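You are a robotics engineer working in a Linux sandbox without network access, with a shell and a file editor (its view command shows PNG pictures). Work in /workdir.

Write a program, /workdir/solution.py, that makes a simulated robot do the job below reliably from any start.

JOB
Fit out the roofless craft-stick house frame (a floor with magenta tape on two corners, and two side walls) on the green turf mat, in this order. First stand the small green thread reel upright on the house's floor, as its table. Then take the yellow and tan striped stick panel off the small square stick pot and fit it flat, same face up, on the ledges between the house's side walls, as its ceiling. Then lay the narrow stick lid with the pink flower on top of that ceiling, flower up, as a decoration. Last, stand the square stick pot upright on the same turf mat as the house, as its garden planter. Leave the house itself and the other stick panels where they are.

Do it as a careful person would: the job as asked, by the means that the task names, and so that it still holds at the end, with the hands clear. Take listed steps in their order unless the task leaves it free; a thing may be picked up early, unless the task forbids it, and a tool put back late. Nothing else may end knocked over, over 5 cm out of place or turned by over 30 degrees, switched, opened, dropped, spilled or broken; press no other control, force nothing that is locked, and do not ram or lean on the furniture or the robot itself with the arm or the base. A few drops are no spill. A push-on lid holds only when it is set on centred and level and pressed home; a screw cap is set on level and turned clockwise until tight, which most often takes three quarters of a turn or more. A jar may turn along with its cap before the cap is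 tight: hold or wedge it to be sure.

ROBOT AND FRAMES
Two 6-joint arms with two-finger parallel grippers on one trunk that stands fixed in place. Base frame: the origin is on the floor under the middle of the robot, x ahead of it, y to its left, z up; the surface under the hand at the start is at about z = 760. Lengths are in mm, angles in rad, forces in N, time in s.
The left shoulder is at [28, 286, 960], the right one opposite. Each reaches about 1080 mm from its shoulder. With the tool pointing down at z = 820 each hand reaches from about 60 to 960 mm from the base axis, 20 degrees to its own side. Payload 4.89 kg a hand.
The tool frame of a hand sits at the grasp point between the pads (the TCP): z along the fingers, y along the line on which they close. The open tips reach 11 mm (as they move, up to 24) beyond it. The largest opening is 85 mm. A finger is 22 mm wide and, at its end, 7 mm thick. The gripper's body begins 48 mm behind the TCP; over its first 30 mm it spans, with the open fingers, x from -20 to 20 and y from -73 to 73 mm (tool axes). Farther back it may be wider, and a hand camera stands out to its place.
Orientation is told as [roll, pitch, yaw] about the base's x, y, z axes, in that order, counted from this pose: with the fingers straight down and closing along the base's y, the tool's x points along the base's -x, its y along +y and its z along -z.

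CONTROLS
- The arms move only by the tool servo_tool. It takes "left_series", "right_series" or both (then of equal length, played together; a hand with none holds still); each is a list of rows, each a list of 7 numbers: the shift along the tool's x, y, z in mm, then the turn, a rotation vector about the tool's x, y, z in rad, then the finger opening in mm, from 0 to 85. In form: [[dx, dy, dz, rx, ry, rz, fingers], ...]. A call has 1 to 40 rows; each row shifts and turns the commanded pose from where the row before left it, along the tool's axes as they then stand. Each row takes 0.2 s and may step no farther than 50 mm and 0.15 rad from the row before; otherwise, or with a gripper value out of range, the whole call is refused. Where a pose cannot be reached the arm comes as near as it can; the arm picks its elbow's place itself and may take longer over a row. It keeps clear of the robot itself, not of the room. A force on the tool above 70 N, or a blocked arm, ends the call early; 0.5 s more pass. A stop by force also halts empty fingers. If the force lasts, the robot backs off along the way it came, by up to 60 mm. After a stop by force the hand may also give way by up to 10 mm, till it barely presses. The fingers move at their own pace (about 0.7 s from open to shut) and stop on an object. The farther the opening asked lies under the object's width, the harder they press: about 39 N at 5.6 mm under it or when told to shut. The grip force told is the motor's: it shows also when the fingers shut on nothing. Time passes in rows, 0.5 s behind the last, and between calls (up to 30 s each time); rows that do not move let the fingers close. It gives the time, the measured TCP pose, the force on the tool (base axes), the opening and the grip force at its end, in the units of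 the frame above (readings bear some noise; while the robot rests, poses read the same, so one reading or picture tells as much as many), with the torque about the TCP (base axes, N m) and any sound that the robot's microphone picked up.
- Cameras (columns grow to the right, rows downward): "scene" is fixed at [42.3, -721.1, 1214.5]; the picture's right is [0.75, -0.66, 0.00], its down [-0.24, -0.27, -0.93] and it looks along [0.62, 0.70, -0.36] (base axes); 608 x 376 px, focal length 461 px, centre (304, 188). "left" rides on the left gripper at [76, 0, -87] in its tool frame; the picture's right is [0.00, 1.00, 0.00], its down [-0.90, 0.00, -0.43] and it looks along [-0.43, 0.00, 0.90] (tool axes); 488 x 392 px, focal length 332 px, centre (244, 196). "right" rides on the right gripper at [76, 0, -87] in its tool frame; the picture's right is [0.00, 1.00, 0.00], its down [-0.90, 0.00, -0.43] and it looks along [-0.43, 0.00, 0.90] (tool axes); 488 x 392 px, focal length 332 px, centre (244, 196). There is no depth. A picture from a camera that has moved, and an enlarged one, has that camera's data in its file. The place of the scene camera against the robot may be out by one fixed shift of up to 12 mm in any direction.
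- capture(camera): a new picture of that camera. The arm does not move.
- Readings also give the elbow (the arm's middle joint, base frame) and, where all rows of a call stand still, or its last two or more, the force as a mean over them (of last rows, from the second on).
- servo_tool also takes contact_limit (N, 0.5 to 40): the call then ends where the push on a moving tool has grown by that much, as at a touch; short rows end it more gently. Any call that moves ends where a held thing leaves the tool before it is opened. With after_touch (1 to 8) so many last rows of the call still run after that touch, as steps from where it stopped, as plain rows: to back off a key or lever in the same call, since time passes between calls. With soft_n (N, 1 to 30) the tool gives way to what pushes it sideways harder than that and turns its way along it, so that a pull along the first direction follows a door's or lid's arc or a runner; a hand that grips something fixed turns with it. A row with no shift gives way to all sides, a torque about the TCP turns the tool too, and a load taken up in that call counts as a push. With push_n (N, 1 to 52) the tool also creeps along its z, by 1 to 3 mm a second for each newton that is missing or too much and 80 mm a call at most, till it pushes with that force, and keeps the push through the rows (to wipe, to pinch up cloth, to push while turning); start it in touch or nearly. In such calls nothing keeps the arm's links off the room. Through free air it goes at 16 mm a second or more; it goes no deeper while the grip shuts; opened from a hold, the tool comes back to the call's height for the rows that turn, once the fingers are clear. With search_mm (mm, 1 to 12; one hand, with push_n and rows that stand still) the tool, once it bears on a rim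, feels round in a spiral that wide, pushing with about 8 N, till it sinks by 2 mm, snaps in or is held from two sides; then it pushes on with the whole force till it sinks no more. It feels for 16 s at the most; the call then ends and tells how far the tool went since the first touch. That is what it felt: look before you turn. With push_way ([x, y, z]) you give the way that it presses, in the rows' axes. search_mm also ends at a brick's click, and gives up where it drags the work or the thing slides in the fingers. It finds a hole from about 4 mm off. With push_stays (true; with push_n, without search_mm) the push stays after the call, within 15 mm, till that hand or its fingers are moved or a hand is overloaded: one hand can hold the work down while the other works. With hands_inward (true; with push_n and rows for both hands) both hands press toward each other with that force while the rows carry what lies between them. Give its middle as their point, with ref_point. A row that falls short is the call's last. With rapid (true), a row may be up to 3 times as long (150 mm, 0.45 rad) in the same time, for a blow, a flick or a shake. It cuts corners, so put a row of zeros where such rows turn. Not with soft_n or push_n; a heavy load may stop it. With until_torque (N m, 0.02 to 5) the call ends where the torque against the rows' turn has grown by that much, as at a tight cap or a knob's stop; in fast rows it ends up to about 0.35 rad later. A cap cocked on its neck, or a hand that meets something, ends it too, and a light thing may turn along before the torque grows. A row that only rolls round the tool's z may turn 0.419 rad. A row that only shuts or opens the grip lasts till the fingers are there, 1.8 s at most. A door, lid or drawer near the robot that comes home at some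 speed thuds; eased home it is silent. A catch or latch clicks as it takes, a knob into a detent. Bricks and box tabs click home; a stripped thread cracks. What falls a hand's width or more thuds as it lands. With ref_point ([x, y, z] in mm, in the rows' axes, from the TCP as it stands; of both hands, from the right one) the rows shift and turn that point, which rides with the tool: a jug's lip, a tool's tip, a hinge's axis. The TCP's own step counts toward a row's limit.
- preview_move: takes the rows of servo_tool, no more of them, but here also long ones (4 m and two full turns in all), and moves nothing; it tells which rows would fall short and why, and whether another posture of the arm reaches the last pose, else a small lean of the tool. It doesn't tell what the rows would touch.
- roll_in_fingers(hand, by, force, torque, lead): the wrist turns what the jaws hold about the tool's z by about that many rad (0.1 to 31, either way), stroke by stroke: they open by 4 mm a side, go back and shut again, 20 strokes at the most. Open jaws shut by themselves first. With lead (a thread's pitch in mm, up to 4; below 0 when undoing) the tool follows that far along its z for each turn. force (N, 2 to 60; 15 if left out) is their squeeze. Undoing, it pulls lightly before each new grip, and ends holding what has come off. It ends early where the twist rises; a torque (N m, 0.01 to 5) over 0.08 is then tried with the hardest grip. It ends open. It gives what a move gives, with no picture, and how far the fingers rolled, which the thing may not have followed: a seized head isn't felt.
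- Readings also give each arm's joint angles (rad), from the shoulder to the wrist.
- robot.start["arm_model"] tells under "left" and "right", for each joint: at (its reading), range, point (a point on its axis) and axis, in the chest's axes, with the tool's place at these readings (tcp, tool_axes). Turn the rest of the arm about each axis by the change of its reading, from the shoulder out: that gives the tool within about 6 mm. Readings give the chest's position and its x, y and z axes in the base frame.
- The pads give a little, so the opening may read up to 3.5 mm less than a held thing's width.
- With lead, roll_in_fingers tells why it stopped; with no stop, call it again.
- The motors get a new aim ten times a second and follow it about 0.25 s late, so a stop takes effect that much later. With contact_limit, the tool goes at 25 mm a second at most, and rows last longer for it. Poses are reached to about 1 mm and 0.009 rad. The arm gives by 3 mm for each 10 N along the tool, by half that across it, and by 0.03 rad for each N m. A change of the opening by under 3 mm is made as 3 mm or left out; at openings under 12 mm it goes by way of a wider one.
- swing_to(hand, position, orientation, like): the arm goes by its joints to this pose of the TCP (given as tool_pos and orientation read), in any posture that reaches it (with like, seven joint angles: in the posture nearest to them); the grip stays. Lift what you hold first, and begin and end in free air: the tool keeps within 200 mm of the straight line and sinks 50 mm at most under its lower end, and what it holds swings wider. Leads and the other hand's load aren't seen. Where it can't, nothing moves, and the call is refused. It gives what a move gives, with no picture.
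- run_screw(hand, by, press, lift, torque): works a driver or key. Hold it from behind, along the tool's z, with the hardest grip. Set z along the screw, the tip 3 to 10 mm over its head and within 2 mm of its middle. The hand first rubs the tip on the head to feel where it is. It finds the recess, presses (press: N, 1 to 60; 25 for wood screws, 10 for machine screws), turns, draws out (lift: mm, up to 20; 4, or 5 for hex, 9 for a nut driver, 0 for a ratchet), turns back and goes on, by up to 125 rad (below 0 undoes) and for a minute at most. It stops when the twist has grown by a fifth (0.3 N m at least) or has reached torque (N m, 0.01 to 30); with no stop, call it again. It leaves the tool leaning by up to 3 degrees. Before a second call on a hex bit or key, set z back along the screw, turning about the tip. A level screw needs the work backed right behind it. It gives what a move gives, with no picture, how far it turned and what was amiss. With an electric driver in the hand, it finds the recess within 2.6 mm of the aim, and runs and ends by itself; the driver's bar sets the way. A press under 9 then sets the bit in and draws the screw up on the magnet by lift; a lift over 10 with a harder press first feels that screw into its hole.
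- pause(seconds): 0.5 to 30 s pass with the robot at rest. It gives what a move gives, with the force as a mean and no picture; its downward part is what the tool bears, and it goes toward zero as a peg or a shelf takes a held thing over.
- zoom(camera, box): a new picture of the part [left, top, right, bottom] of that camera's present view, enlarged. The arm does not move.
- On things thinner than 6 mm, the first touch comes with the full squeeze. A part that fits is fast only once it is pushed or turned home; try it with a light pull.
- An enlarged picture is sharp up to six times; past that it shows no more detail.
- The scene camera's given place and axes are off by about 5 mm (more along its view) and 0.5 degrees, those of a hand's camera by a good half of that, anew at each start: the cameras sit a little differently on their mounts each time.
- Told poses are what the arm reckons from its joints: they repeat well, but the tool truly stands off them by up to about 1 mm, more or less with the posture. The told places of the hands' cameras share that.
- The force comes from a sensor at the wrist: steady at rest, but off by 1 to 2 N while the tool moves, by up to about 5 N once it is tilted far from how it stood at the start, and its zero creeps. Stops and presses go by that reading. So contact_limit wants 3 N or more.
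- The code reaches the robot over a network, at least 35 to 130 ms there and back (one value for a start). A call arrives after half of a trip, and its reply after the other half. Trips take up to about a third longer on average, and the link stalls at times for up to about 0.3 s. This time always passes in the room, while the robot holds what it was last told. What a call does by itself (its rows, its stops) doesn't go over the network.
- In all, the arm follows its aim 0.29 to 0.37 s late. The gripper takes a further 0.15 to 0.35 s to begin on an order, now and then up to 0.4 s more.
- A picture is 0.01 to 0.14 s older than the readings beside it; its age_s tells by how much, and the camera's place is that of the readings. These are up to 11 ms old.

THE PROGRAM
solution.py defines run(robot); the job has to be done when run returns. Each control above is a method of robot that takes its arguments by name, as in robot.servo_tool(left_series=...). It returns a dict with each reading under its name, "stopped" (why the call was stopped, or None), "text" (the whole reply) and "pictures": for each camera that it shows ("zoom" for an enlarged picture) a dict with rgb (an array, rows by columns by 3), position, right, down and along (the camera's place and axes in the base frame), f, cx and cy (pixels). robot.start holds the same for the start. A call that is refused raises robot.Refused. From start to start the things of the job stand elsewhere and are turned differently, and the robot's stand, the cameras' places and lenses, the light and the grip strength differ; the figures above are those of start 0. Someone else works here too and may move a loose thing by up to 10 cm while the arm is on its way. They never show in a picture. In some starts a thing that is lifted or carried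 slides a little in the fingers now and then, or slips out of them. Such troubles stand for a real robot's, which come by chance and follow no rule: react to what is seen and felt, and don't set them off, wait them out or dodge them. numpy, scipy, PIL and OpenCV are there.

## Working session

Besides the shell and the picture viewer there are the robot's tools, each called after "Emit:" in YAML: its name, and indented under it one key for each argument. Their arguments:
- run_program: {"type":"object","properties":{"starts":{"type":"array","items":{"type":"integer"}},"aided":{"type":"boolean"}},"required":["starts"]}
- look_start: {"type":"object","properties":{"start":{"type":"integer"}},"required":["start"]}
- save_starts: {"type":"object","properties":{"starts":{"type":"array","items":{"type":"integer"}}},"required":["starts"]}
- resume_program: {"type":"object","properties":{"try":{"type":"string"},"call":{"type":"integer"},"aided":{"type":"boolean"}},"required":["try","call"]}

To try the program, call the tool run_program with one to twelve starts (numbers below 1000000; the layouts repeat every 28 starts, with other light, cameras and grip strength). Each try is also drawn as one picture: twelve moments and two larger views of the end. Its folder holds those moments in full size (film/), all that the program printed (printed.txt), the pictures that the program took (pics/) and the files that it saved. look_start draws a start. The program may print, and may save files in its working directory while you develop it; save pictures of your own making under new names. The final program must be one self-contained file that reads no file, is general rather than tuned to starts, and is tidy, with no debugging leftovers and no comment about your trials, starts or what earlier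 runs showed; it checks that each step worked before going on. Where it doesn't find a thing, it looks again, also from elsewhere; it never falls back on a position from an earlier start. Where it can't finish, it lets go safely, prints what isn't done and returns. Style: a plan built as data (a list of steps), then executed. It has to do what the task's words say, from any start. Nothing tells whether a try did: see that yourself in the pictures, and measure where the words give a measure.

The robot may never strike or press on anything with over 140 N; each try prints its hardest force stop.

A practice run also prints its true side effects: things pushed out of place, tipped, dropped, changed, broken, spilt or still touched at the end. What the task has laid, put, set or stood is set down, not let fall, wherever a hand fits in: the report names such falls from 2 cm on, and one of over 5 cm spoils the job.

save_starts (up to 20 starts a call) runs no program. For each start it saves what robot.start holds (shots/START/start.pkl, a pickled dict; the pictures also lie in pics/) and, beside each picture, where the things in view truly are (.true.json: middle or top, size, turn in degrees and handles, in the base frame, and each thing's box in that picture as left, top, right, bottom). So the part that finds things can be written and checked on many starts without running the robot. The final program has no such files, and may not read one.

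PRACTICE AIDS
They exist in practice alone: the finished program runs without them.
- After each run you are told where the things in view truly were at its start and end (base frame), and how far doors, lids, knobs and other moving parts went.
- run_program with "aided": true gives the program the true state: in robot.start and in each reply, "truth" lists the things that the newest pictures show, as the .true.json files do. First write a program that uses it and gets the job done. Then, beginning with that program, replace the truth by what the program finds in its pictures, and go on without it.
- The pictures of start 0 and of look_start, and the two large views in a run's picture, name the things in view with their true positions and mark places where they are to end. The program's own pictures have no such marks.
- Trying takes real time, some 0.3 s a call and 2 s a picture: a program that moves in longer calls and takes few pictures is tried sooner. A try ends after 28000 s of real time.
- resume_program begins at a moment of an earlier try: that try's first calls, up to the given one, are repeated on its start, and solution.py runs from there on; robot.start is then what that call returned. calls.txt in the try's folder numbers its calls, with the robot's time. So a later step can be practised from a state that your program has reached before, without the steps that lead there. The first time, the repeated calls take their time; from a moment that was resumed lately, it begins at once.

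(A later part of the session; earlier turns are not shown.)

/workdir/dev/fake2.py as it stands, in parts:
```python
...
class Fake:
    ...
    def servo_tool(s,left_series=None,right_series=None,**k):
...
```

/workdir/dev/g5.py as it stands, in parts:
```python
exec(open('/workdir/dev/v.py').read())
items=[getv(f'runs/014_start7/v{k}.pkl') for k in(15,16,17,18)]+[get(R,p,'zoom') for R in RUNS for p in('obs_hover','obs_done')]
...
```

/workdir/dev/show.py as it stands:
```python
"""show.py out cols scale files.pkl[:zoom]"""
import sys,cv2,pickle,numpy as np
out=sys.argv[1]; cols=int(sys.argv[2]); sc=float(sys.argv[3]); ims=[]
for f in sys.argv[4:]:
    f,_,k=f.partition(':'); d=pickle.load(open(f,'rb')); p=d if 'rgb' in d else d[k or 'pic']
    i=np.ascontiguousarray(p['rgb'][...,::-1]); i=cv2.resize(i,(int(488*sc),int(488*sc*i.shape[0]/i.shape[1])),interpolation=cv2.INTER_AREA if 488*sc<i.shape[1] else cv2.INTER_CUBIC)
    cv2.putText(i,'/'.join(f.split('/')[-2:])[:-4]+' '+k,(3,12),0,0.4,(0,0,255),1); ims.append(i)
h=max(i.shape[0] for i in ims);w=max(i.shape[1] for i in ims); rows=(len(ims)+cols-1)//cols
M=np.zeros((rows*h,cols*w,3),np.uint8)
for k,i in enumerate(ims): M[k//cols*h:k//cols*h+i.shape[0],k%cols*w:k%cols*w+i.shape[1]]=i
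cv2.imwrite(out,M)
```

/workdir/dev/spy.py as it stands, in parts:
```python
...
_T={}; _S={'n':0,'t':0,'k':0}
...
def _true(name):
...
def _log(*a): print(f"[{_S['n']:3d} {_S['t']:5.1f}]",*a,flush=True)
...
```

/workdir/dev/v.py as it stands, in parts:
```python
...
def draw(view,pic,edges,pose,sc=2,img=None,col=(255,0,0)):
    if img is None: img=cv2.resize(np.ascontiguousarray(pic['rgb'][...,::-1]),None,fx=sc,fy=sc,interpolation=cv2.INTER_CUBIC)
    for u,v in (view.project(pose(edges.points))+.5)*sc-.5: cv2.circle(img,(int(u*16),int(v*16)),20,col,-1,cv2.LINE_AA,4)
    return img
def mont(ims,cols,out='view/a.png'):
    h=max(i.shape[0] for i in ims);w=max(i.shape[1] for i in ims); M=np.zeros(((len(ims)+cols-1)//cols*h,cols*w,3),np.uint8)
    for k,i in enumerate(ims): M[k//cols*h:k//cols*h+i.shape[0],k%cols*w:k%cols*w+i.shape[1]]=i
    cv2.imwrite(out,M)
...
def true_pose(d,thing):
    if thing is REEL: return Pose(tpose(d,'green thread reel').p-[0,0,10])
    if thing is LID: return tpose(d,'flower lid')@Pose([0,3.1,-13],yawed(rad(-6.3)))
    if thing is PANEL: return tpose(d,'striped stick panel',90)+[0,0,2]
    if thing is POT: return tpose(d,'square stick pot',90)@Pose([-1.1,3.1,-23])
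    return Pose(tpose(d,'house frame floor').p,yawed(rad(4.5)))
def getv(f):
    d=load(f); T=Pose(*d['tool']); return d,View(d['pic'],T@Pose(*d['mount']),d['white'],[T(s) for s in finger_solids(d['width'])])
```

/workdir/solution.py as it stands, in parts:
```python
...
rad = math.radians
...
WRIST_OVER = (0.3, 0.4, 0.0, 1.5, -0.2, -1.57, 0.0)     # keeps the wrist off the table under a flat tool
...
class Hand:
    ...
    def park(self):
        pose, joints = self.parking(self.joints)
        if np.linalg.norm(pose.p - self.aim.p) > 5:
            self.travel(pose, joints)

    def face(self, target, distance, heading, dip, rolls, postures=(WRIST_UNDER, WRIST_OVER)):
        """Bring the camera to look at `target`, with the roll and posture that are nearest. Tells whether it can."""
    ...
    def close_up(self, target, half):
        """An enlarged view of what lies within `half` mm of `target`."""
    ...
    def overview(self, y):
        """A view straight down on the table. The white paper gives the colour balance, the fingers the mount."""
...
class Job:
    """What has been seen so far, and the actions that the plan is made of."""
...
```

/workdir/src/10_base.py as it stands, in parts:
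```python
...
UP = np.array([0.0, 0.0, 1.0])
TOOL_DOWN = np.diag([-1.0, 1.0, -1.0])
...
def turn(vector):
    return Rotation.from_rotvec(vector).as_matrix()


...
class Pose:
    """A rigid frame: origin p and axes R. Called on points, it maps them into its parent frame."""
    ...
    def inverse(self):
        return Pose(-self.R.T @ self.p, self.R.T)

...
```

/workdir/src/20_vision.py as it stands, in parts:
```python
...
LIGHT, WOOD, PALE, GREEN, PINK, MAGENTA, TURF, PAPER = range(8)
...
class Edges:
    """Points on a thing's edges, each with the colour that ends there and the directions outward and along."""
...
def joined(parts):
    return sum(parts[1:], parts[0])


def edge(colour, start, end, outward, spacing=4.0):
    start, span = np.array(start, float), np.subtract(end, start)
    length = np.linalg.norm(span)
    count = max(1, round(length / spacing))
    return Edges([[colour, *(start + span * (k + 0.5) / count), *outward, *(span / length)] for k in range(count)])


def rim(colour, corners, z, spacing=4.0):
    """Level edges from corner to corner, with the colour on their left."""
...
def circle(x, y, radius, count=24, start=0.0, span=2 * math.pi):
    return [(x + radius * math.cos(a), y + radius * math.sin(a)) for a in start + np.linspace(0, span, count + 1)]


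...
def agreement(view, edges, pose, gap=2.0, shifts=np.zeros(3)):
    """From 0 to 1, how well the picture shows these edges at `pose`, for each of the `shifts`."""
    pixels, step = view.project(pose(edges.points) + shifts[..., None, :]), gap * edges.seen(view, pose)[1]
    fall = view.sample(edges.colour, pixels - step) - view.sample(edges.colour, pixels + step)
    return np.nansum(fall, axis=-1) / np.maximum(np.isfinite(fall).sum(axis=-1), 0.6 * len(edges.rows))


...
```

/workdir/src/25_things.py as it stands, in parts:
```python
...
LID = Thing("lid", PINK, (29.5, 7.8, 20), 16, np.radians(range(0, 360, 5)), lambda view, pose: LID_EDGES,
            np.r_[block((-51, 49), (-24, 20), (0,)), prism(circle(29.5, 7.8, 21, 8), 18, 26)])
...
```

View /tmp/a.png

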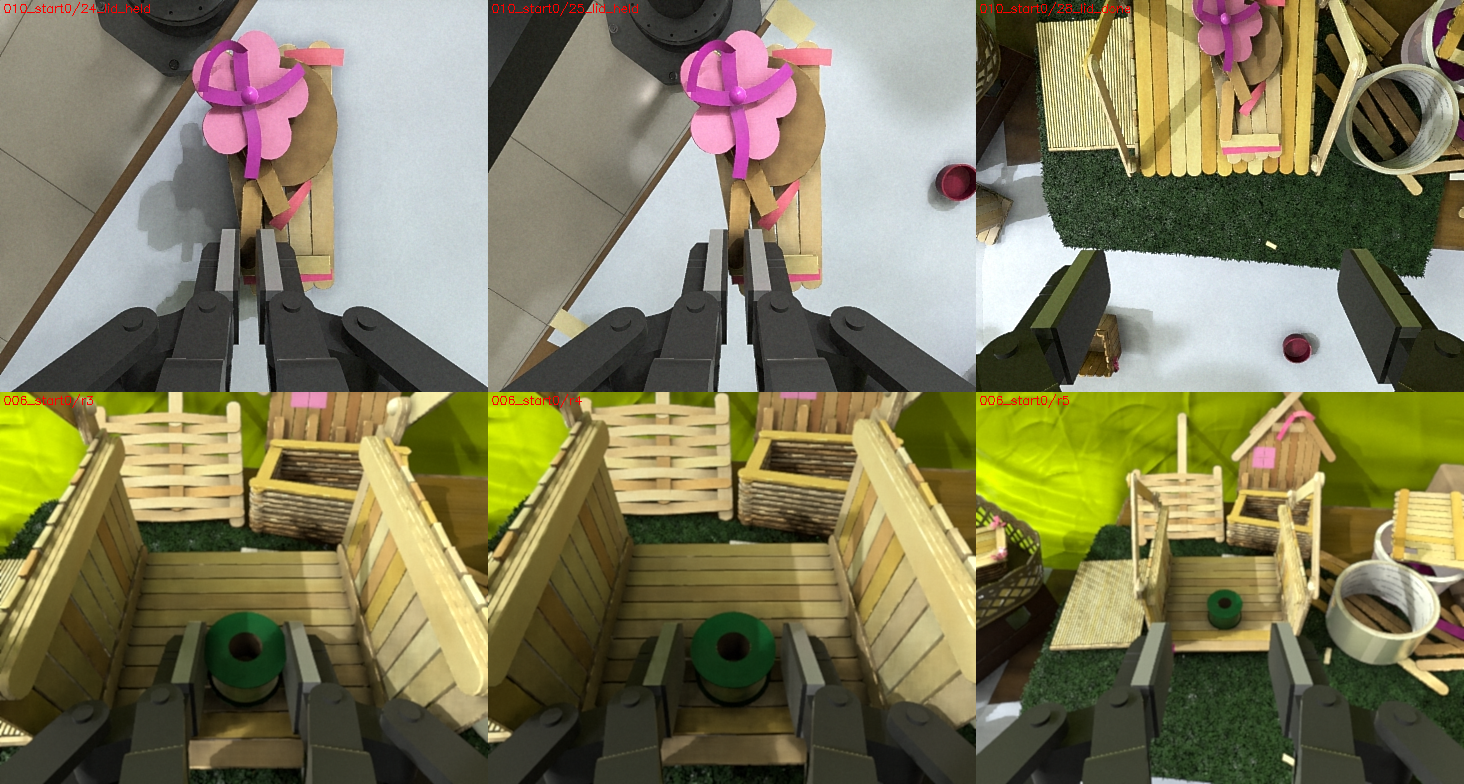

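```bash
cd /workdir && cut -c1-170 runs/011_start0/log.txt | grep -v "as much as was asked" | head -70; grep -n "lid" runs/010_start0/log.txt | cut -c1-150; ls runs/011_start0 runs/009_start0 | tr '\n' ' '; tail -60 runs/011_start0/solution.py
```

```text
base -38 75
   8.8 touch      [361.0, -237.0, 773.0] 131.0 0 in tool [29.2  0.9 17.6] w 56.4 F [-0.3, -0.8, 1.4] z 782.4 g 0.5
  13.4 closed     [362.0, -236.0, 773.0] 133.0 0 in tool [29.3  3.  20.2] w 40.8 F [0.9, 1.7, 2.0] z 785.1 g 36.2
  14.5 lifted     [362.0, -236.0, 787.0] 133.0 0 in tool [29.2  2.4 20. ] w 40.8 F [-0.3, 1.2, 0.1] z 798.9 g 36.4
  18.7 shaken     [382.0, -236.0, 788.0] 133.0 0 in tool [29.2  3.3 19.3] w 40.8 F [0.0, 0.7, 0.2] z 799.2 g 36.0
  22.9 shaken     [382.0, -236.0, 788.0] 133.0 0 in tool [29.6  3.2 19.9] w 40.8 F [-0.5, 0.4, 0.2] z 799.6 g 36.7
  25.5 down       [382.0, -236.0, 773.0] 133.0 0 in tool [29.1  3.2 20. ] w 40.8 F [0.2, 0.4, 1.6] z 784.9 g 36.2
  28.9 free       [382.0, -236.0, 773.0] 133.0 0 in tool [19.   3.4 59.4] w 55.9 F [0.1, 0.6, -0.2] z 825.6 g 0.1
base -10 75
  34.4 touch      [382.0, -236.0, 773.0] 133.0 0 in tool [ 2.2  1.1 10.1] w 55.9 F [-0.2, 0.8, 1.6] z 782.2 g 0.1
  37.7 closed     [383.0, -235.0, 773.0] 134.0 0 in tool [ 2.3  1.8 12.8] w 40.8 F [-0.4, 1.8, 4.1] z 784.8 g 35.8
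  38.8 lifted     [382.0, -235.0, 787.0] 134.0 0 in tool [ 2.5  1.4 13.3] w 40.8 F [-0.3, 1.0, 0.5] z 799.2 g 35.4
  43.0 shaken     [402.0, -235.0, 787.0] 134.0 0 in tool [ 2.6  1.5 13.5] w 40.8 F [-0.4, 0.8, 0.9] z 799.4 g 35.3
  47.1 shaken     [402.0, -235.0, 788.0] 134.0 1 in tool [ 2.9  1.5 12.7] w 40.8 F [-0.2, 1.1, 0.4] z 799.5 g 35.6
  49.6 down       [399.0, -232.0, 773.0] 134.0 0 in tool [ 6.7  0.9 14.4] w 40.0 F [0.3, 1.0, 1.7] z 785.2 g 33.1
  53.1 free       [399.0, -232.0, 773.0] 134.0 0 in tool [-3.7  0.9 53.4] w 56.8 F [-0.4, 0.6, 0.1] z 825.5 g 0.0
flower 30 75
  60.2 closed     [402.0, -230.0, 776.0] 133.0 11 in tool [-31.4  11.9  21.5] w 20.7 F [-8.8, -2.6, 29.0] z 804.6 g 38.9
   call 43 servo_tool 61.3 STOP stopped in row 2 (right hand): the force on the tool passed its limit at 70 N (the readings are from after the stop); the commande [380.8,
TROUBLE the right hand did not get where it was sent (stopped in row 2 (right hand): the force on the tool passed its limit at 70 N (the readings are from after the stop)
  65.2 free       [376.0, -249.0, 773.0] 130.0 0 in tool [-41.4 -24.7  69.5] w 56.4 F [-0.2, 0.6, 0.3] z 851.4 g 0.1
base -10 60
  70.7 touch      [376.0, -249.0, 773.0] 130.0 0 in tool [ 3.6  3.5 14. ] w 56.4 F [-0.4, -0.2, 1.5] z 783.4 g 0.3
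  73.8 closed     [375.0, -249.0, 773.0] 130.0 0 in tool [ 3.3  2.  16.4] w 40.8 F [1.2, 0.6, 4.4] z 785.6 g 37.5
  74.9 lifted     [374.0, -249.0, 787.0] 130.0 0 in tool [ 3.7  1.4 16.3] w 40.8 F [0.2, 0.9, 0.7] z 799.3 g 36.6
  79.1 shaken     [395.0, -249.0, 788.0] 130.0 0 in tool [ 3.4  1.6 16.1] w 40.8 F [0.0, 0.4, 1.1] z 800.2 g 37.0
  83.3 shaken     [394.0, -249.0, 788.0] 130.0 0 in tool [ 3.6  1.  16.4] w 40.8 F [-0.3, 0.2, 0.9] z 800.4 g 37.1
  85.9 down       [395.0, -249.0, 773.0] 130.0 0 in tool [ 3.2  1.9 16.3] w 40.8 F [-0.5, 0.2, 2.9] z 785.5 g 37.0
  89.4 free       [395.0, -249.0, 773.0] 130.0 0 in tool [-17.5   2.   51.1] w 55.9 F [-0.3, 0.6, 0.7] z 826.1 g 0.1
base -25 88
  95.5 touch      [395.0, -249.0, 773.0] 130.0 0 in tool [15.   0.9  8. ] w 56.4 F [0.5, 1.0, 0.6] z 780.5 g 0.7
  99.2 closed     [399.0, -244.0, 773.0] 144.0 0 in tool [16.6  7.2 14.3] w 19.2 F [0.1, 0.4, 6.5] z 786.7 g 38.3
 100.3 lifted     [398.0, -244.0, 786.0] 143.0 0 in tool [16.8  6.6 14.7] w 19.2 F [-0.1, 1.3, -0.4] z 800.1 g 37.7
 104.5 shaken     [418.0, -245.0, 787.0] 143.0 0 in tool [16.2  6.2 14.5] w 19.2 F [0.4, 0.5, -0.5] z 801.0 g 38.1
   call 77 servo_tool 108.7 STOP stopped in row 7 (right hand): the held thing left the tool; the commanded pose is now the measured one [423.0, -262.4, 801.1] [1.1, 0.2,
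TROUBLE the right hand did not get where it was sent (stopped in row 7 (right hand): the held thing left the tool; the commanded pose is now the measured one)
 112.3 free       [423.0, -250.0, 773.0] 154.0 0 in tool [ 7.6  7.2 68.8] w 56.4 F [0.4, 0.9, -0.4] z 841.5 g 0.0
flower 30 60
 120.0 closed     [421.0, -252.0, 776.0] 150.0 9 in tool [-26.9   5.9   6.4] w 30.8 F [0.1, 0.5, 7.9] z 795.0 g 38.6
   call 87 servo_tool 121.1 STOP stopped in row 2 (right hand): the force on the tool passed its limit at 70 N (the readings are from after the stop); the commande [403.2
TROUBLE the right hand did not get where it was sent (stopped in row 2 (right hand): the force on the tool passed its limit at 70 N (the readings are from after the stop)
 125.5 free       [402.0, -269.0, 773.0] 152.0 0 in tool [-48.6 -24.9  66.6] w 55.9 F [-0.2, 0.3, 1.6] z 856.1 g 0.1
23:lid 75 [-0.08014694 -0.13026052  0.          2.3837021   2.07946856  1.3742744
25:  98.7 near           r lid [ 361. -237.  773.] 131.0 0 in tool [  4.2   1.2 114.7] w 85.2
26: 100.6 pre            r lid [ 361. -237.  773.] 131.0 0 in tool [23.2  1.2 41.7] w 52.4
28: 107.4 lifted         r lid [ 370. -227.  798.] 139.0 0 in tool [29.9 15.5 25.8] w 7.7
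29: 109.1 up             r lid [ 371. -227.  965.] 139.0 0 in tool [29.8 15.4 25.7] w 7.7
30: 116.3 front          r lid [719. -37. 962.] 17.0 5 in tool [28.4 16.3 30.1] w 7.7
31: 118.8 in             r lid [849. -27. 948.] 17.0 3 in tool [29.  16.5 28.8] w 7.7
33: 125.5 done           r lid [849. -28. 945.] 17.0 0 in tool [ 56.3  17.8 120.6] w 85.2
runs/009_start0: 01_over.pkl 02_over.pkl 03_house_far.pkl 04_house.pkl 05_reel_near.pkl 06_reel_pre.pkl 07_reel_near.pkl 08_reel_near.pkl 09_reel_pre.pkl 10_reel_held.pkl 11_reel_held.pkl 12_reel_front.pkl 13_reel_in.pkl 14_reel_done.pkl 15_panel.pkl 16_panel_pre.pkl 17_panel_held.pkl 18_obs_house.pkl 19_obs_hover.pkl 20_obs_done.pkl 21_lid_near.pkl 22_lid_pre.pkl 23_lid_held.pkl 24_lost.pkl calls.txt film film.png log.txt pics printed.txt solution.py  runs/011_start0: 01_pre.pkl 02_held.pkl 03_done.pkl 04_pre.pkl 05_held.pkl 06_done.pkl 07_pre.pkl 08_done.pkl 09_pre.pkl 10_held.pkl 11_done.pkl 12_pre.pkl 13_held.pkl 14_done.pkl 15_pre.pkl 16_done.pkl calls.txt film film.png log.txt pics printed.txt solution.py def camera_pose(target, distance, heading, dip, roll=math.pi):
    """The tool pose from which the hand's camera looks at `target` along that heading and dip."""
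    camera = pointing(heading, dip, roll) @ yawed(math.pi / 2)
    return Pose(np.asarray(target) - distance * camera[:, 2], camera) @ CAMERA_MOUNT.inverse()

import pickle
def run(robot):
    h=Hand(robot,'right'); truth={}; N='flower lid'; cnt=[0]
    def upd(r):
        for o in r.get('truth',[]): truth[o['name']]=o
    upd(robot.start)
    def snap(name):
        pic=h.picture(); upd(h.shot); cnt[0]+=1
        pickle.dump({'pic':pic,'tool':(h.pose.p,h.pose.R),'width':h.width,'hand':h.name,'truth':dict(truth)},open(f'{cnt[0]:02d}_{name}.pkl','wb'))
    def tp():
        upd(h.reading); o=truth[N]; return Pose(np.array(o['centre'],float)-[0,0,13],yawed(rad(o['yaw'])))
    def rep(tag):
        upd(h.reading); o=truth[N]; print(f"{h.reading['time_s']:6.1f} {tag:10s}",o['centre'],o['yaw'],o.get('tilt'),'in tool',h.pose.inverse()(o['centre']).round(1),'w',h.width,'F',h.reading['right_force'],'z',h.pose.p[2],'g',h.reading['right_grasp_force'])
    for kind,x,dip in(('base',-38,75),('base',-10,75),('flower',30,75),('base',-10,60),('base',-25,88),('flower',30,60)):
        print(kind,x,dip)
        for k in range(3):
            P=tp(); R=pointing(P.yaw-rad(4.6),rad(dip))
            if kind=='base': g=Pose(P([x,1-x*.08,0])-tip_reach(56)*R[:,2]+11*R[:,0],R)
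            else: g=Pose(P([30,7,19])-(tip_reach(42)-6)*R[:,2],R)
            q=h.arm.solve(g+UP*60,WRIST_UNDER,True); h.opening=56 if kind=='base' else 60
            h.travel(g+UP*30,q,0 if cnt[0] else 950); snap('pre'); h.reading=robot.pause(seconds=1)
            if np.linalg.norm(tp().p-P.p)<3: break
        try:
            if kind=='base':
                h.move(g+UP*5,stride=12); h.lower(12); rep('touch')
                ws=[52,49,46,43,40,37,34,0,0]
                h._play([h.aim]*len(ws),ws,push_n=4,push_way=list(h.aim.R.T@-UP)); h.opening=0; h.aim=Pose(h.pose.p,g.R); rep('closed')
            else:
                h.move(g,stride=12); h.fingers(50,44,0,0); rep('closed')
            g=h.aim
            h.move(g+UP*15,stride=8); snap('held'); rep('lifted')
            for k in range(2):
                h.move(Pose(g.p+[60,-20,20],yawed(.8)@g.R),stride=50); h.move(g+[20,0,15],stride=50); rep('shaken')
            h.move(g+[20,0,5]); h.lower(10); rep('down')
        except Trouble as e: print('TROUBLE',e)
        h.move(h.aim+UP*.5); h.fingers(56,56); h.move(h.aim+UP*40); snap('done'); rep('free')

_run0=run
class _Spy:
    def __init__(s,r): s.r=r; s.start=r.start; s.Refused=r.Refused; s.n=0
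    def __getattr__(s,k):
        def f(**a):
            o=getattr(s.r,k)(**a); s.n+=1
            if o.get('stopped') or 'sound' in o.get('text','').lower() or 'heard' in o.get('text','').lower():
                h='left' if 'left_series' in a else 'right'
                print('   call',s.n,k,o.get('time_s'),'STOP',(o.get('stopped') or '')[:130],o.get(h+'_tool_pos'),o.get(h+'_force'),o.get(h+'_width'),[l for l in o['text'].split('\n') if 'sound' in l.lower() or 'heard' in l.lower()])
            return o
        return f
def run(robot):
    import sys,traceback
    old=sys.stdout; sys.stdout=open('log.txt','w')
    try: _run0(_Spy(robot))
    except Exception as e:
        traceback.print_exc(file=sys.stdout); print('EXC',repr(e)[:150],file=old)
    finally: sys.stdout.close(); sys.stdout=old
```

```bash
cd /workdir && for r in 009_start0 010_start0 012_start1 012_start2 012_start3 012_start4 012_start5 012_start6; do echo == $r; grep "in tool" runs/$r/log.txt | grep -E " (closed|lifted|up|front|in|hover) " | python3 -c "
import sys,re
last=None;out=''
for l in sys.stdin:
    m=re.match(r'\s*([\d.]+) (\w+)\s+\w (\w+) \[(.*?)\] (\S+) (\S+) in tool \[(.*?)\] w (\S+)',l)
    if not m: continue
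    t,tag,name,p,yaw,tilt,it,w=m.groups()
    if name!=last: out+='\n  '+name+': '
    last=name; out+=f'{tag}({\",\".join(str(round(float(v))) for v in it.split())}|{tilt}) '
print(out[1:])"; done
```

```text
== 009_start0
  lid: near(3,2,116|0) pre(24,2,43|0) lifted(30,4,22|0) up(-70,-24,173|0) 
== 010_start0
  lid: near(4,1,115|0) pre(23,1,42|0) lifted(30,16,26|0) up(30,15,26|0) front(28,16,30|5) in(29,16,29|3) done(56,18,121|0) 
  pot: look(-23,0,120|0) pre(20,0,68|0) lifted(1,0,17|0) front(4,1,18|0) done(4,2,140|0) 
== 012_start1
  lid: near(2,1,114|0) pre(40,65,47|0) near(2,0,114|0) pre(21,1,42|0) closed(28,3,19|0) lifted(28,4,19|0) up(-37,-3,162|0) near(2,0,114|0) pre(21,0,42|0) closed(28,3,19|0) lifted(28,3,19|0) up(28,3,20|0) front(28,3,19|2) in(29,5,19|8) done(54,10,114|1) 
  pot: look(-23,0,121|0) pre(20,1,69|0) lifted(1,0,17|0) front(1,1,18|0) done(4,0,141|0) 
== 012_start2
  lid: near(-16,-1,115|0) pre(16,-1,47|0) closed(28,3,26|0) lifted(28,3,26|0) up(27,4,25|0) front(27,3,26|0) in(28,3,26|0) done(36,5,124|0) 
  pot: look(-22,-1,120|0) pre(20,-1,69|0) lifted(1,0,18|0) front(1,1,18|0) done(4,0,141|0) 
== 012_start3
  lid: near(1,1,114|0) pre(21,0,41|0) closed(28,3,20|0) lifted(28,3,19|0) up(28,3,20|0) front(28,3,19|0) in(29,4,19|0) done(55,4,114|0) 
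  pot: look(-24,0,120|0) pre(68,-17,51|0) pre(20,-1,69|0) lifted(0,1,18|0) front(-1,0,17|0) done(1,0,141|0) 
== 012_start4
  lid: near(0,0,114|0) pre(21,0,42|0) closed(29,3,20|0) lifted(28,3,20|0) up(28,2,20|0) front(27,3,20|0) in(27,3,20|0) done(53,4,114|0) 
  pot: look(-23,-1,120|0) pre(20,0,69|0) lifted(1,0,17|0) front(0,0,17|0) done(2,2,140|0) 
== 012_start5
  lid: near(-15,0,114|0) pre(17,0,47|0) closed(27,3,27|0) lifted(27,2,26|0) up(27,2,27|1) front(27,3,27|0) in(26,3,28|0) done(37,4,125|1) 
  pot: look(-23,1,120|0) pre(20,-1,69|0) lifted(1,0,17|0) front(2,0,18|0) done(3,0,140|0) 
== 012_start6
  lid: near(1,-1,114|0) pre(21,0,41|0) closed(28,4,20|0) lifted(28,4,20|0) up(29,4,20|4) front(28,6,18|8) in(28,6,19|8) done(54,6,118|0) 
  pot: look(-23,0,120|0) pre(20,0,69|0) lifted(1,1,17|0) front(5,0,17|1) done(6,0,140|0) 
```

```bash
cd /workdir && cat mk.sh; cat > dev/exp.sh <<'E'
#!/bin/bash
# exp.sh file.py : library + experiment run() + spy
cd /workdir; cat src/*.py "$1" dev/spy.py > solution.py; python3 -c "import ast;ast.parse(open('solution.py').read())"
E
chmod +x dev/exp.sh; cat > dev/x1.py <<'E'

def run(robot):
    job=Job(robot); h=job.left
    job.right.park(); h.overview(60); P=_true('lid'); print(P.p,P.yaw)
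    for az in (0,45,90,135,-45,-90,-135,180):
        for dip in (12,20):
            try:
                if h.face(P([0,0,10]),210,P.yaw+rad(az),rad(dip+25),[math.pi],[WRIST_OVER]):
                    h.close_up(P([0,0,10]),50); _log('view',_S['k'],az,dip); break
            except (Trouble,robot.Refused) as e: print(e)
E
dev/exp.sh dev/x1.py
```

```text
#!/bin/bash
cd /workdir; if [ "$1" = final ]; then cat src/*.py > solution.py; else cat src/*.py dev/spy.py > solution.py; fi; python -m py_compile solution.py
```

Emit:
run_program:
  starts: [6]
  aided: true

```text
start 6: the program ran to its end; ended at 23 s after 10 calls; force stops 0; side effects: none; picture: runs/017_start6/film.png
truly, at the start (base frame, mm): green thread reel middle [345.0, 65.0, 770.0], turned -166.0 degrees; house frame floor top [845.0, 38.0, 857.0], turned -86.0 degrees; striped stick panel middle [552.0, 180.0, 807.0], turned -90.0 degrees; house frame ledges top [845.0, 38.0, 928.0], turned -86.0 degrees; flower lid middle [463.0, -10.0, 773.0], turned -44.0 degrees; top of the striped panel top [552.0, 180.0, 809.0], turned -90.0 degrees; square stick pot middle [551.0, 180.0, 783.0], turned -90.0 degrees; green turf mat middle [828.0, 13.0, 833.0], turned -90.0 degrees; roof panel middle [922.0, -191.0, 895.0], turned -109.0 degrees; maroon bottle cap middle [550.0, -80.0, 766.0], turned -90.0 degrees; white tape liner middle [787.0, -218.0, 838.0], its own corners [[787.0, -184.0, 837.0], [770.0, -246.0, 836.0], [792.0, -229.0, 838.0], [793.0, -182.0, 838.0]], 100% lying open; craft stick middle [810.0, -114.0, 841.0], turned -132.0 degrees; wood chip middle [800.0, -60.0, 838.0], turned -15.0 degrees; white tape liner middle [735.0, -293.0, 832.0], its own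 corners [[741.0, -269.0, 831.0], [699.0, -342.0, 829.0], [718.0, -327.0, 831.0], [777.0, -255.0, 837.0]], 100% lying open; wide tape roll middle [835.0, -103.0, 865.0], turned -90.0 degrees; craft stick middle [802.0, -191.0, 838.0], turned -81.0 degrees
truly, at the end (base frame, mm): green thread reel middle [345.0, 65.0, 770.0], turned -166.0 degrees; striped stick panel middle [552.0, 180.0, 807.0], turned -90.0 degrees; flower lid middle [463.0, -10.0, 773.0], turned -44.0 degrees; top of the striped panel top [552.0, 180.0, 809.0], turned -90.0 degrees; square stick pot middle [551.0, 180.0, 783.0], turned -90.0 degrees; green turf mat middle [828.0, 13.0, 833.0], turned -90.0 degrees; maroon bottle cap middle [550.0, -80.0, 766.0], turned -90.0 degrees; wood chip middle [710.0, -20.0, 838.0], turned -115.0 degrees; purple tape piece middle [469.0, -651.0, 764.0], turned -95.0 degrees; purple tape piece middle [471.0, -677.0, 764.0], turned -86.0 degrees; wood chip middle [610.0, -620.0, 761.0], turned -70.0 degrees; wood chip middle [575.0, -655.0, 761.0], turned -140.0 degrees; tape board middle [500.0, -690.0, 761.0], turned -90.0 degrees; purple tape piece middle [468.0, -703.0, 764.0], turned -92.0 degrees; purple tape piece middle [470.0, -729.0, 764.0], turned -83.0 degrees; stick house frame middle [845.0, 38.0, 915.0], turned -86.0 degrees
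truly, parts that move: bead box lid turns from 0 (shut) to 150 (open) degrees: -0 at the start, -0 to -0 on the way, -0 at the end
```

```bash
cd /workdir && cat runs/017_start6/log.txt | cut -c1-150; python3 dev/show.py /tmp/a.png 3 1.05 runs/017_start6/v0[2-9].pkl
```

```text
[  3   5.4] overview left 0.63 [ 72.1   0.4 -81. ]
[465.2  -7.8 760. ] -0.8779006137531478
[  5  12.8] swing left [ 500.  540. 1080.]
[  8  17.9] view 2 0 12
[ 10  22.7] swing left [473.6  83.6 960. ]
the left arm has no straight way to its next pose
```

View /tmp/a.png

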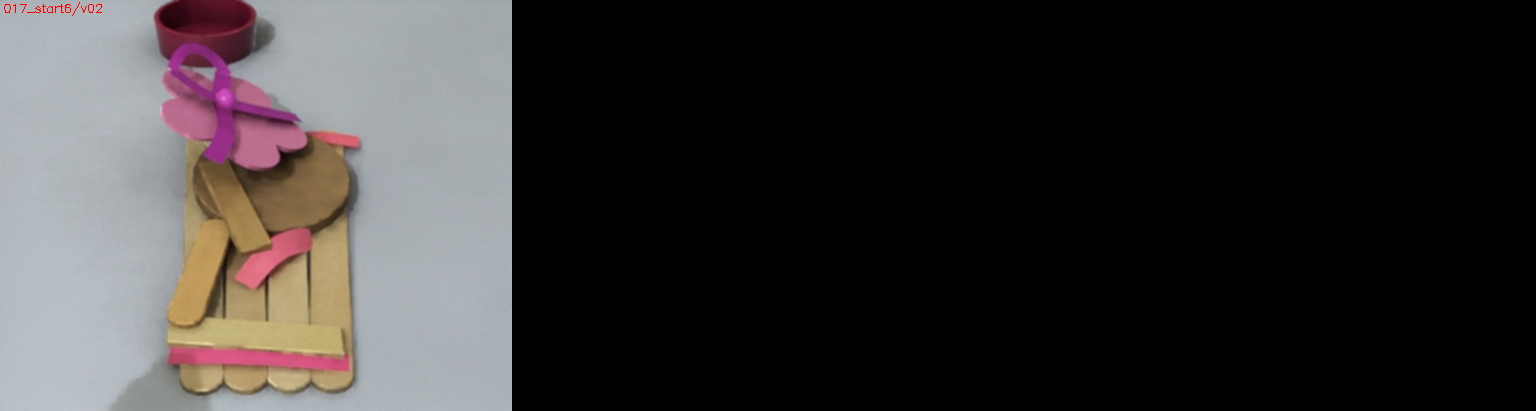

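```bash
cd /workdir && cat > dev/y1.py <<'E'
exec(open('dev/v.py').read())
fs=['runs/017_start6/v02.pkl','runs/016_start12/v24.pkl','runs/016_start12/v23.pkl','runs/016_start12/v29.pkl']+sorted(glob.glob('runs/016_start17/v*.pkl'))[17:21]
PET=joined([rim(PINK, circle(14.7*math.cos(a),14.7*math.sin(a),6.7,8,a-1.3,2.6),0,1.5) for a in np.radians(range(-20,340,72))])
V=[]
for f in fs:
    d,v=getv(f)
    if 'flower lid' not in d['truth']: continue
    P=true_pose(d,LID)
    e=edge(WOOD,(-38,-20,2),(0,-22,2),(0,-1,0))
    print(f,P.p,round(math.degrees(P.yaw)),v.camera.p, (P.inverse()@v.camera).p)
    V.append((d,v,P))
def cost(x,gap=1.5):
    F=Pose(x[:3],turn(np.radians(x[3:6]))); E=Edges(PET.rows*np.r_[1,[x[6]/100]*3,[1]*6])
    return -sum((3 if k==0 else 1)*agreement(v,E,P@F,gap) for k,(d,v,P) in enumerate(V[:4]))
best=None
for rx in (15,30):
  for ry in(-15,0):
    r=optimize.minimize(cost,[29.5,7.8,17,rx,ry,0,100],method='Powell',options=dict(xtol=.01,ftol=1e-4))
    print(r.x,r.fun)
    if best is None or r.fun<best.fun: best=r
x=best.x; F=Pose(x[:3],turn(np.radians(x[3:6]))); E=Edges(PET.rows*np.r_[1,[x[6]/100]*3,[1]*6]); print(F.R[:,2])
mont([draw(v,d['pic'],E,P@F,1) for d,v,P in V[:3]],3,'/tmp/a.png')
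E
python3 dev/y1.py
```

```text
runs/017_start6/v02.pkl [465.15  -7.77 760.  ] -50 [361.19 117.39 891.01] [-162.71   -0.05  131.01]
runs/016_start12/v24.pkl [ 623.77 -395.85  760.  ] 40 [ 630.9  -389.29  895.14] [  9.67   0.49 135.14]
runs/016_start12/v23.pkl [ 623.77 -395.85  760.  ] 40 [ 631.25 -389.72  917.14] [  9.67  -0.06 157.14]
runs/016_start12/v29.pkl [ 576.98 -363.3   760.  ] 71 [ 579.93 -355.29  894.93] [  8.54  -0.14 134.93]
runs/016_start17/v18.pkl [ 616.11 -317.73  760.  ] -49 [ 838.43   81.55 1166.97] [-157.74  428.92  406.97]
runs/016_start17/v19.pkl [ 616.11 -317.73  760.  ] -49 [ 605.8  -306.84 1011.  ] [-14.99  -0.72 251.  ]
runs/016_start17/v20.pkl [ 616.11 -317.73  760.  ] -49 [ 605.85 -309.7   920.88] [-12.78  -2.54 160.88]
runs/016_start17/v21.pkl [ 616.11 -317.73  760.  ] -49 [ 607.05 -309.49  898.55] [-12.16  -1.5  138.55]
[ 29.29   7.1   17.76  22.73  -0.26   6.4  106.79] -5.397481250762939
[ 29.29   7.08  17.6   22.82  -0.66   6.43 107.11] -5.398616886138916
[ 29.23   7.1   17.67  22.58  -0.7    6.27 107.04] -5.3962709426879885
[ 29.24   7.08  17.66  22.86  -0.57   6.43 107.02] -5.399893760681153
[ 0.01 -0.39  0.92]
```

View /tmp/a.png

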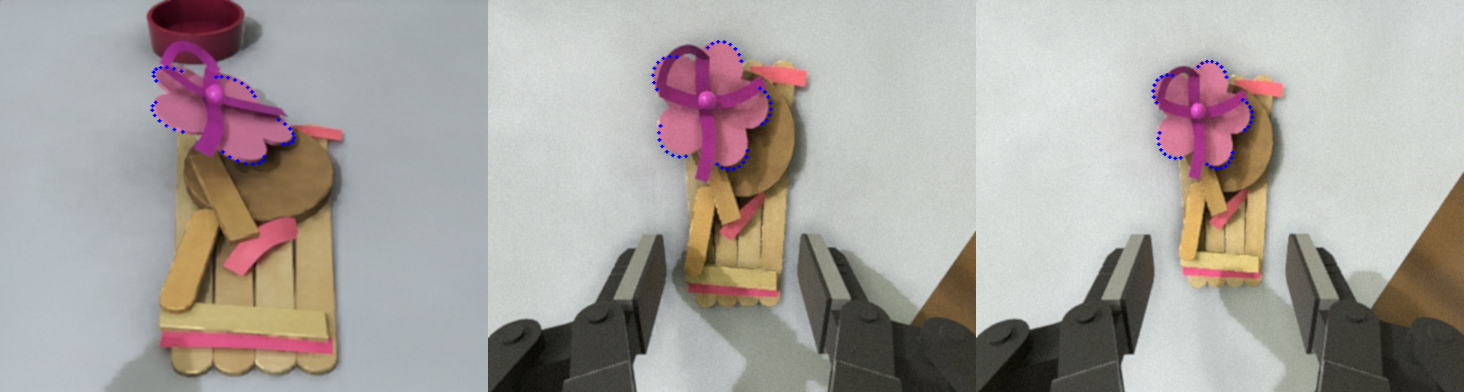

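```bash
cd /workdir && for r in 009_start0 010_start0 012_start1 012_start6 012_start3; do echo == $r; grep -E "in tool" runs/$r/log.txt | grep -v " lid " | grep -E " (closed|lifted|up|front|in|hover|down|held) " | cut -c1-110; done; sed -n 85,100p runs/016_start6/calls.txt | tr '\n' ';'; ls runs/016_start6/pics | wc -l;  ls runs/016_start6/pics | head -5
```

```text
== 009_start0
  21.5 near            reel [ 475. -159.  770.] 108.0 0 in tool [-103.8   -0.2  112.3] w 85.2
  22.8 pre             reel [ 420. -165.  770.] 105.0 0 in tool [-32.5  50.   51.9] w 60.4
  27.7 near            reel [ 414. -165.  770.] 105.0 0 in tool [-102.     5.9  113.2] w 60.4
  31.3 near            reel [ 414. -165.  770.] 105.0 0 in tool [-1.035e+02  1.000e-01  1.123e+02] w 60.4
  32.7 pre             reel [ 414. -165.  770.] 105.0 0 in tool [-23.2  -0.4  71.7] w 60.4
  38.4 lifted          reel [ 417. -149.  789.] 101.0 0 in tool [-4.5 -0.2 19.1] w 31.6
  39.8 up              reel [ 414. -166.  901.] 100.0 0 in tool [-3.8 -0.2 18.4] w 31.6
  43.5 front           reel [716. -21. 898.] -155.0 0 in tool [-4.  -0.3 19.3] w 31.6
  45.9 in              reel [826. -13. 875.] -155.0 0 in tool [-4.   0.2 19.2] w 31.6
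  53.2 done            reel [825. -13. 867.] -155.0 0 in tool [-39.   -0.5 140.7] w 85.2
  56.3 look           panel [552. 130. 807.] -90.0 2 in tool [-36.3   0.6 147.6] w 85.2
  62.4 pre            panel [552. 130. 807.] -90.0 2 in tool [-0.6 -1.1 99.8] w 54.4
  68.2 lifted         panel [553. 130. 844.] -90.0 12 in tool [-0.  -0.9 65.7] w 2.0
  71.2 front          panel [712. -22. 945.] -85.0 0 in tool [ 0.  -0.7 66.2] w 2.0
  81.0 hover          panel [847. -11. 945.] -85.0 0 in tool [-0.1 -1.4 66.9] w 2.0
  87.6 done           panel [847. -11. 930.] -85.0 0 in tool [ 1.000e-01 -1.700e+00  1.267e+02] w 13.9
== 010_start0
  21.3 near            reel [ 475. -159.  770.] 108.0 0 in tool [-103.7   -0.3  112.7] w 85.2
  22.8 pre             reel [ 422. -180.  770.] 109.0 0 in tool [-25.8  56.2  64.9] w 60.4
  28.9 near            reel [ 416. -183.  770.] 109.0 0 in tool [-102.1   -0.7  113.1] w 60.4
  30.3 pre             reel [ 416. -183.  770.] 109.0 0 in tool [-22.8  -0.1  71.9] w 60.4
  35.9 lifted          reel [ 419. -165.  789.] 109.0 0 in tool [-5.2  0.1 18. ] w 32.0
  37.2 up              reel [ 416. -183.  901.] 109.0 0 in tool [-4.4  0.  18.1] w 32.0
  41.0 front           reel [715. -22. 898.] -147.0 0 in tool [-4.3 -0.1 18.2] w 32.0
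  43.4 in              reel [824. -14. 876.] -147.0 0 in tool [-4.5 -0.7 17.8] w 32.0
  50.6 done            reel [824. -14. 867.] -147.0 0 in tool [-40.4  -0.3 140.2] w 84.8
  53.7 look           panel [552. 130. 807.] -90.0 2 in tool [-36.9   0.2 147.3] w 84.8
  59.8 pre            panel [552. 130. 807.] -90.0 2 in tool [-0.2 -0.7 99.9] w 54.1
  65.0 lifted         panel [553. 130. 844.] -90.0 12 in tool [-0.4 -1.5 65.4] w 2.0
  68.2 front          panel [710. -23. 944.] -86.0 0 in tool [-0.1 -1.3 65.4] w 2.0
  78.1 hover          panel [844. -13. 944.] -86.0 0 in tool [-0.9 -1.9 64.8] w 2.0
  84.5 done           panel [844. -13. 930.] -86.0 0 in tool [ -0.9  -1.1 125. ] w 13.9
 140.7 look           k pot [551. 130. 783.] -90.0 0 in tool [-2.300e+01  1.000e-01  1.203e+02] w 85.2
 152.1 pre            k pot [551. 130. 783.] -90.0 0 in tool [19.7  0.4 68.3] w 85.2
 157.8 lifted         k pot [551. 130. 808.] -90.0 0 in tool [ 0.9  0.2 17.2] w 55.6
 162.4 front          k pot [730.  76. 884.] 1.0 0 in tool [ 3.6  1.1 17.6] w 55.6
 171.8 done           k pot [730.  76. 860.] 1.0 0 in tool [  4.1   1.9 140.4] w 85.2
== 012_start1
  23.5 near            reel [594.   3. 770.] -73.0 0 in tool [-1.032e+02  1.000e-01  1.140e+02] w 85.3
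  24.9 pre             reel [594.   3. 770.] -73.0 0 in tool [-22.6   0.1  71.9] w 60.3
  30.1 lifted          reel [576.   6. 789.] -72.0 0 in tool [-4.6 -0.3 17.9] w 32.0
  31.4 up              reel [594.   3. 901.] -72.0 0 in tool [-4.3 -0.  18. ] w 32.0
  33.2 front           reel [765.  28. 897.] -58.0 0 in tool [-4.3  0.1 18.8] w 32.0
  35.6 in              reel [874.  36. 875.] -61.0 0 in tool [-4.  -0.  17.8] w 31.7
  42.8 done            reel [874.  35. 867.] -62.0 0 in tool [-40.1   1.  140.6] w 85.3
  46.0 look           panel [602. 180. 807.] -90.0 2 in tool [-3.620e+01 -1.000e-01  1.484e+02] w 85.3
  52.3 pre            panel [602. 180. 807.] -90.0 2 in tool [  0.5  -0.9 100.1] w 54.3
  58.5 lifted         panel [603. 180. 844.] -90.0 12 in tool [-0.9 -1.3 65.6] w 2.1
  62.0 front          panel [759.  26. 945.] -86.0 0 in tool [-1.3 -0.9 64.7] w 2.1
  72.2 hover          panel [894.  36. 945.] -86.0 0 in tool [-1.1 -0.9 64.8] w 2.1
  78.6 done           panel [894.  36. 931.] -86.0 1 in tool [ -1.1  -1.  124.4] w 14.0
 163.6 look           k pot [601. 180. 783.] -90.0 0 in tool [-23.2  -0.5 121. ] w 84.8
 177.3 pre            k pot [601. 180. 783.] -90.0 0 in tool [19.5  0.8 68.9] w 84.8
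 183.0 lifted         k pot [601. 179. 808.] -90.0 0 in tool [ 0.8  0.5 17.3] w 55.6
 187.9 front          k pot [782. 126. 885.] 0.0 0 in tool [ 0.7  0.9 17.9] w 55.6
 196.8 done           k pot [782. 125. 860.] 1.0 0 in tool [  3.6  -0.2 140.7] w 85.3
== 012_start6
  24.1 near            reel [345.  65. 770.] -166.0 0 in tool [-103.2   -0.   113.2] w 85.3
  25.6 pre             reel [345.  65. 770.] -166.0 0 in tool [-22.8  -0.2  72.3] w 60.5
  31.1 lifted          reel [331.  77. 789.] -166.0 0 in tool [-5.3 -0.  17.8] w 31.6
  32.5 up              reel [344.  65. 900.] -166.0 0 in tool [-4.9  0.5 17.7] w 31.6
  35.4 front           reel [714.  28. 897.] -122.0 0 in tool [-4.9  0.2 17.5] w 31.6
  38.0 in              reel [823.  36. 876.] -122.0 0 in tool [-4.9  0.6 16.8] w 31.6
  45.5 done            reel [824.  36. 867.] -122.0 0 in tool [-40.7   0.7 140.5] w 85.3
  48.9 look           panel [552. 180. 807.] -90.0 2 in tool [-36.8   0.2 147.8] w 84.8
  55.5 pre            panel [552. 180. 807.] -90.0 2 in tool [-0.  -1.5 99.7] w 54.0
  61.9 lifted         panel [553. 179. 844.] -90.0 12 in tool [-0.9 -1.1 65.1] w 1.9
  65.2 front          panel [710.  27. 944.] -85.0 0 in tool [-0.9 -1.4 65.7] w 1.9
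  75.9 hover          panel [845.  36. 945.] -86.0 0 in tool [-1.3 -0.1 65.6] w 1.9
  82.7 done           panel [845.  36. 930.] -86.0 0 in tool [ -1.3  -0.5 125.8] w 14.0
 143.7 look           k pot [551. 180. 783.] -90.0 0 in tool [-23.2  -0.2 120.1] w 85.3
 155.9 pre            k pot [551. 180. 783.] -90.0 0 in tool [20.3 -0.5 68.9] w 85.3
 162.4 lifted         k pot [552. 180. 808.] -90.0 0 in tool [ 0.7  1.1 17.1] w 55.9
 167.3 front          k pot [728. 125. 883.] 1.0 1 in tool [ 5.2  0.1 17. ] w 55.6
 176.5 done           k pot [729. 125. 860.] 1.0 0 in tool [  6.3   0.2 139.9] w 85.3
== 012_start3
  22.4 near            reel [ 630. -132.  770.] 153.0 0 in tool [-1.029e+02  1.000e-01  1.126e+02] w 85.1
  23.8 pre             reel [ 630. -132.  770.] 153.0 0 in tool [-22.9   0.2  72.5] w 60.5
  29.0 lifted          reel [ 614. -123.  789.] 153.0 0 in tool [-4.5  0.4 17.9] w 32.0
  30.4 up              reel [ 631. -132.  901.] 153.0 0 in tool [-4.4 -0.2 18.4] w 32.0
  32.4 front           reel [765.  28. 897.] -173.0 0 in tool [-5.1 -0.1 18.1] w 32.0
  34.9 in              reel [875.  36. 875.] -173.0 0 in tool [-5.1 -0.4 18.4] w 32.0
  41.9 done            reel [875.  36. 867.] -173.0 0 in tool [-39.7  -0.3 141.3] w 85.1
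  45.0 look           panel [602. 180. 807.] -90.0 2 in tool [-3.62e+01  1.00e-01  1.48e+02] w 85.1
  51.1 pre            panel [602. 180. 807.] -90.0 2 in tool [-0.6 -1.1 99.8] w 54.4
  56.6 lifted         panel [603. 180. 844.] -90.0 12 in tool [-0.3 -0.8 65.6] w 2.0
  60.0 front          panel [760.  27. 944.] -86.0 0 in tool [-0.6 -1.  65.3] w 2.0
  69.8 hover          panel [894.  37. 944.] -86.0 0 in tool [-0.1 -1.4 64.7] w 2.0
  76.4 done           panel [894.  37. 930.] -86.0 0 in tool [ -0.2  -0.9 124.6] w 14.0
 138.0 look           k pot [601. 180. 783.] -90.0 0 in tool [-23.5   0.2 120.3] w 85.1
 149.5 pre            k pot [585. 231. 783.] -89.0 0 in tool [ 67.8 -16.7  51.4] w 85.1
 152.8 pre            k pot [585. 231. 783.] -89.0 0 in tool [20.3 -0.8 68.9] w 85.1
 158.8 lifted         k pot [586. 230. 808.] -89.0 0 in tool [-0.2  0.9 18. ] w 56.0
 163.2 front          k pot [784. 125. 885.] 0.0 0 in tool [-0.8  0.3 17.3] w 56.0
 172.6 done           k pot [784. 125. 860.] 0.0 0 in tool [  0.6   0.3 140.9] w 84.8
85 153.4 s servo_tool;86 153.5 s capture;87 155.4 s servo_tool;88 156.4 s servo_tool;89 156.4 s capture;90 158.5 s servo_tool;91 158.5 s capture;92 160.5 s servo_tool;93 160.6 s capture;94 163.6 s servo_tool;95 164.9 s servo_tool;96 166.3 s servo_tool;97 167.9 s pause;98 169.9 s servo_tool;99 172.7 s servo_tool;100 175.4 s servo_tool;174
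000_left.json
000_left.png
000_right.json
000_right.png
000_scene.json
```

```bash
cd /workdir && grep -h "grasp" runs/016_start{24,17}/log.txt; cat > dev/x2.py <<'E'

def run(robot):
    r=robot.start
    def rep(r):
        P=Pose(r['left_tool_pos'],Rotation.from_euler("xyz", r['left_orientation']).as_matrix() @ TOOL_DOWN)
        o=_T['square stick pot']; _log(P.p,'w',r['left_width'],'g',r['left_grasp_force'],r['left_force'],o['centre'],o['yaw'],o['tilt'],P.inverse()(o['centre']),r.get('stopped'))
        return P
    P=rep(r)
    for k in range(22):
        s=P.R.T@UP*6
        r=robot.servo_tool(left_series=[[*map(float,s),0,0,0,0]]); rep(r)
E
dev/exp.sh dev/x2.py
```

```text
[ 23  33.0] grasp 31.2 [619.  226.2 782.6]
[ 44  71.2] grasp 2.0 [538.9 128.6 828.6]
[ 69 107.1] grasp 40.8 [ 430.1 -271.7  784.4]
[ 93 156.2] grasp 66.0 [596.8 132.  799. ]
[ 23  32.2] grasp 30.8 [544.5 -27.3 782.6]
[ 44  68.8] grasp 2.1 [587.8 227.4 828.7]
[ 70 107.5] grasp 40.9 [ 591.4 -289.8  784.9]
[ 94 150.9] grasp 66.1 [647.5 231.5 799.2]
```

Emit:
resume_program:
  try: "016_start6"
  call: 94
  aided: true

```text
start 6: the program ran to its end; ended at 185 s after 22 calls; force stops 0; side effects: none; picture: runs/018_start6/film.png
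truly, at the start (base frame, mm): green thread reel middle [345.0, 65.0, 770.0], turned -166.0 degrees; house frame floor top [845.0, 38.0, 857.0], turned -86.0 degrees; striped stick panel middle [552.0, 180.0, 807.0], turned -90.0 degrees; house frame ledges top [845.0, 38.0, 928.0], turned -86.0 degrees; flower lid middle [463.0, -10.0, 773.0], turned -44.0 degrees; top of the striped panel top [552.0, 180.0, 809.0], turned -90.0 degrees; square stick pot middle [551.0, 180.0, 783.0], turned -90.0 degrees; green turf mat middle [828.0, 13.0, 833.0], turned -90.0 degrees; roof panel middle [922.0, -191.0, 895.0], turned -109.0 degrees; maroon bottle cap middle [550.0, -80.0, 766.0], turned -90.0 degrees; white tape liner middle [787.0, -218.0, 838.0], its own corners [[787.0, -184.0, 837.0], [770.0, -246.0, 836.0], [792.0, -229.0, 838.0], [793.0, -182.0, 838.0]], 100% lying open; craft stick middle [810.0, -114.0, 841.0], turned -132.0 degrees; wood chip middle [800.0, -60.0, 838.0], turned -15.0 degrees; white tape liner middle [735.0, -293.0, 832.0], its own corners [[741.0, -269.0, 831.0], [699.0, -342.0, 829.0], [718.0, -327.0, 831.0], [777.0, -255.0, 837.0]], 100% lying open; wide tape roll middle [835.0, -103.0, 865.0], turned -90.0 degrees; craft stick middle [802.0, -191.0, 838.0], turned -81.0 degrees
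truly, at the end (base frame, mm): green thread reel middle [822.0, 35.0, 867.0], turned -71.0 degrees; striped stick panel middle [845.0, 37.0, 930.0], turned -85.0 degrees; flower lid middle [848.0, 35.0, 945.0], turned 11.0 degrees; top of the striped panel top [845.0, 37.0, 932.0], turned -85.0 degrees; square stick pot middle [540.0, 184.0, 783.0], turned -93.0 degrees; green turf mat middle [828.0, 13.0, 833.0], turned -90.0 degrees; roof panel middle [922.0, -191.0, 895.0], turned -109.0 degrees; pen stand with a star middle [709.0, 342.0, 802.0], turned -114.0 degrees; maroon bottle cap middle [550.0, -80.0, 766.0], turned -90.0 degrees; skewer panel middle [847.0, 157.0, 840.0], turned -83.0 degrees; stick house frame middle [845.0, 38.0, 915.0], turned -86.0 degrees; purple tape piece middle [469.0, -651.0, 764.0], turned -95.0 degrees; braided stick pot middle [804.0, 393.0, 887.0], turned -90.0 degrees; purple tape piece middle [471.0, -677.0, 764.0], turned -86.0 degrees; olive lattice basket middle [840.0, 345.0, 857.0], turned -122.0 degrees; wood chip middle [610.0, -620.0, 761.0], turned -70.0 degrees
truly, parts that move: bead box lid turns from 0 (shut) to 150 (open) degrees: -0 at the start, -0 to -0 on the way, -0 at the end
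```

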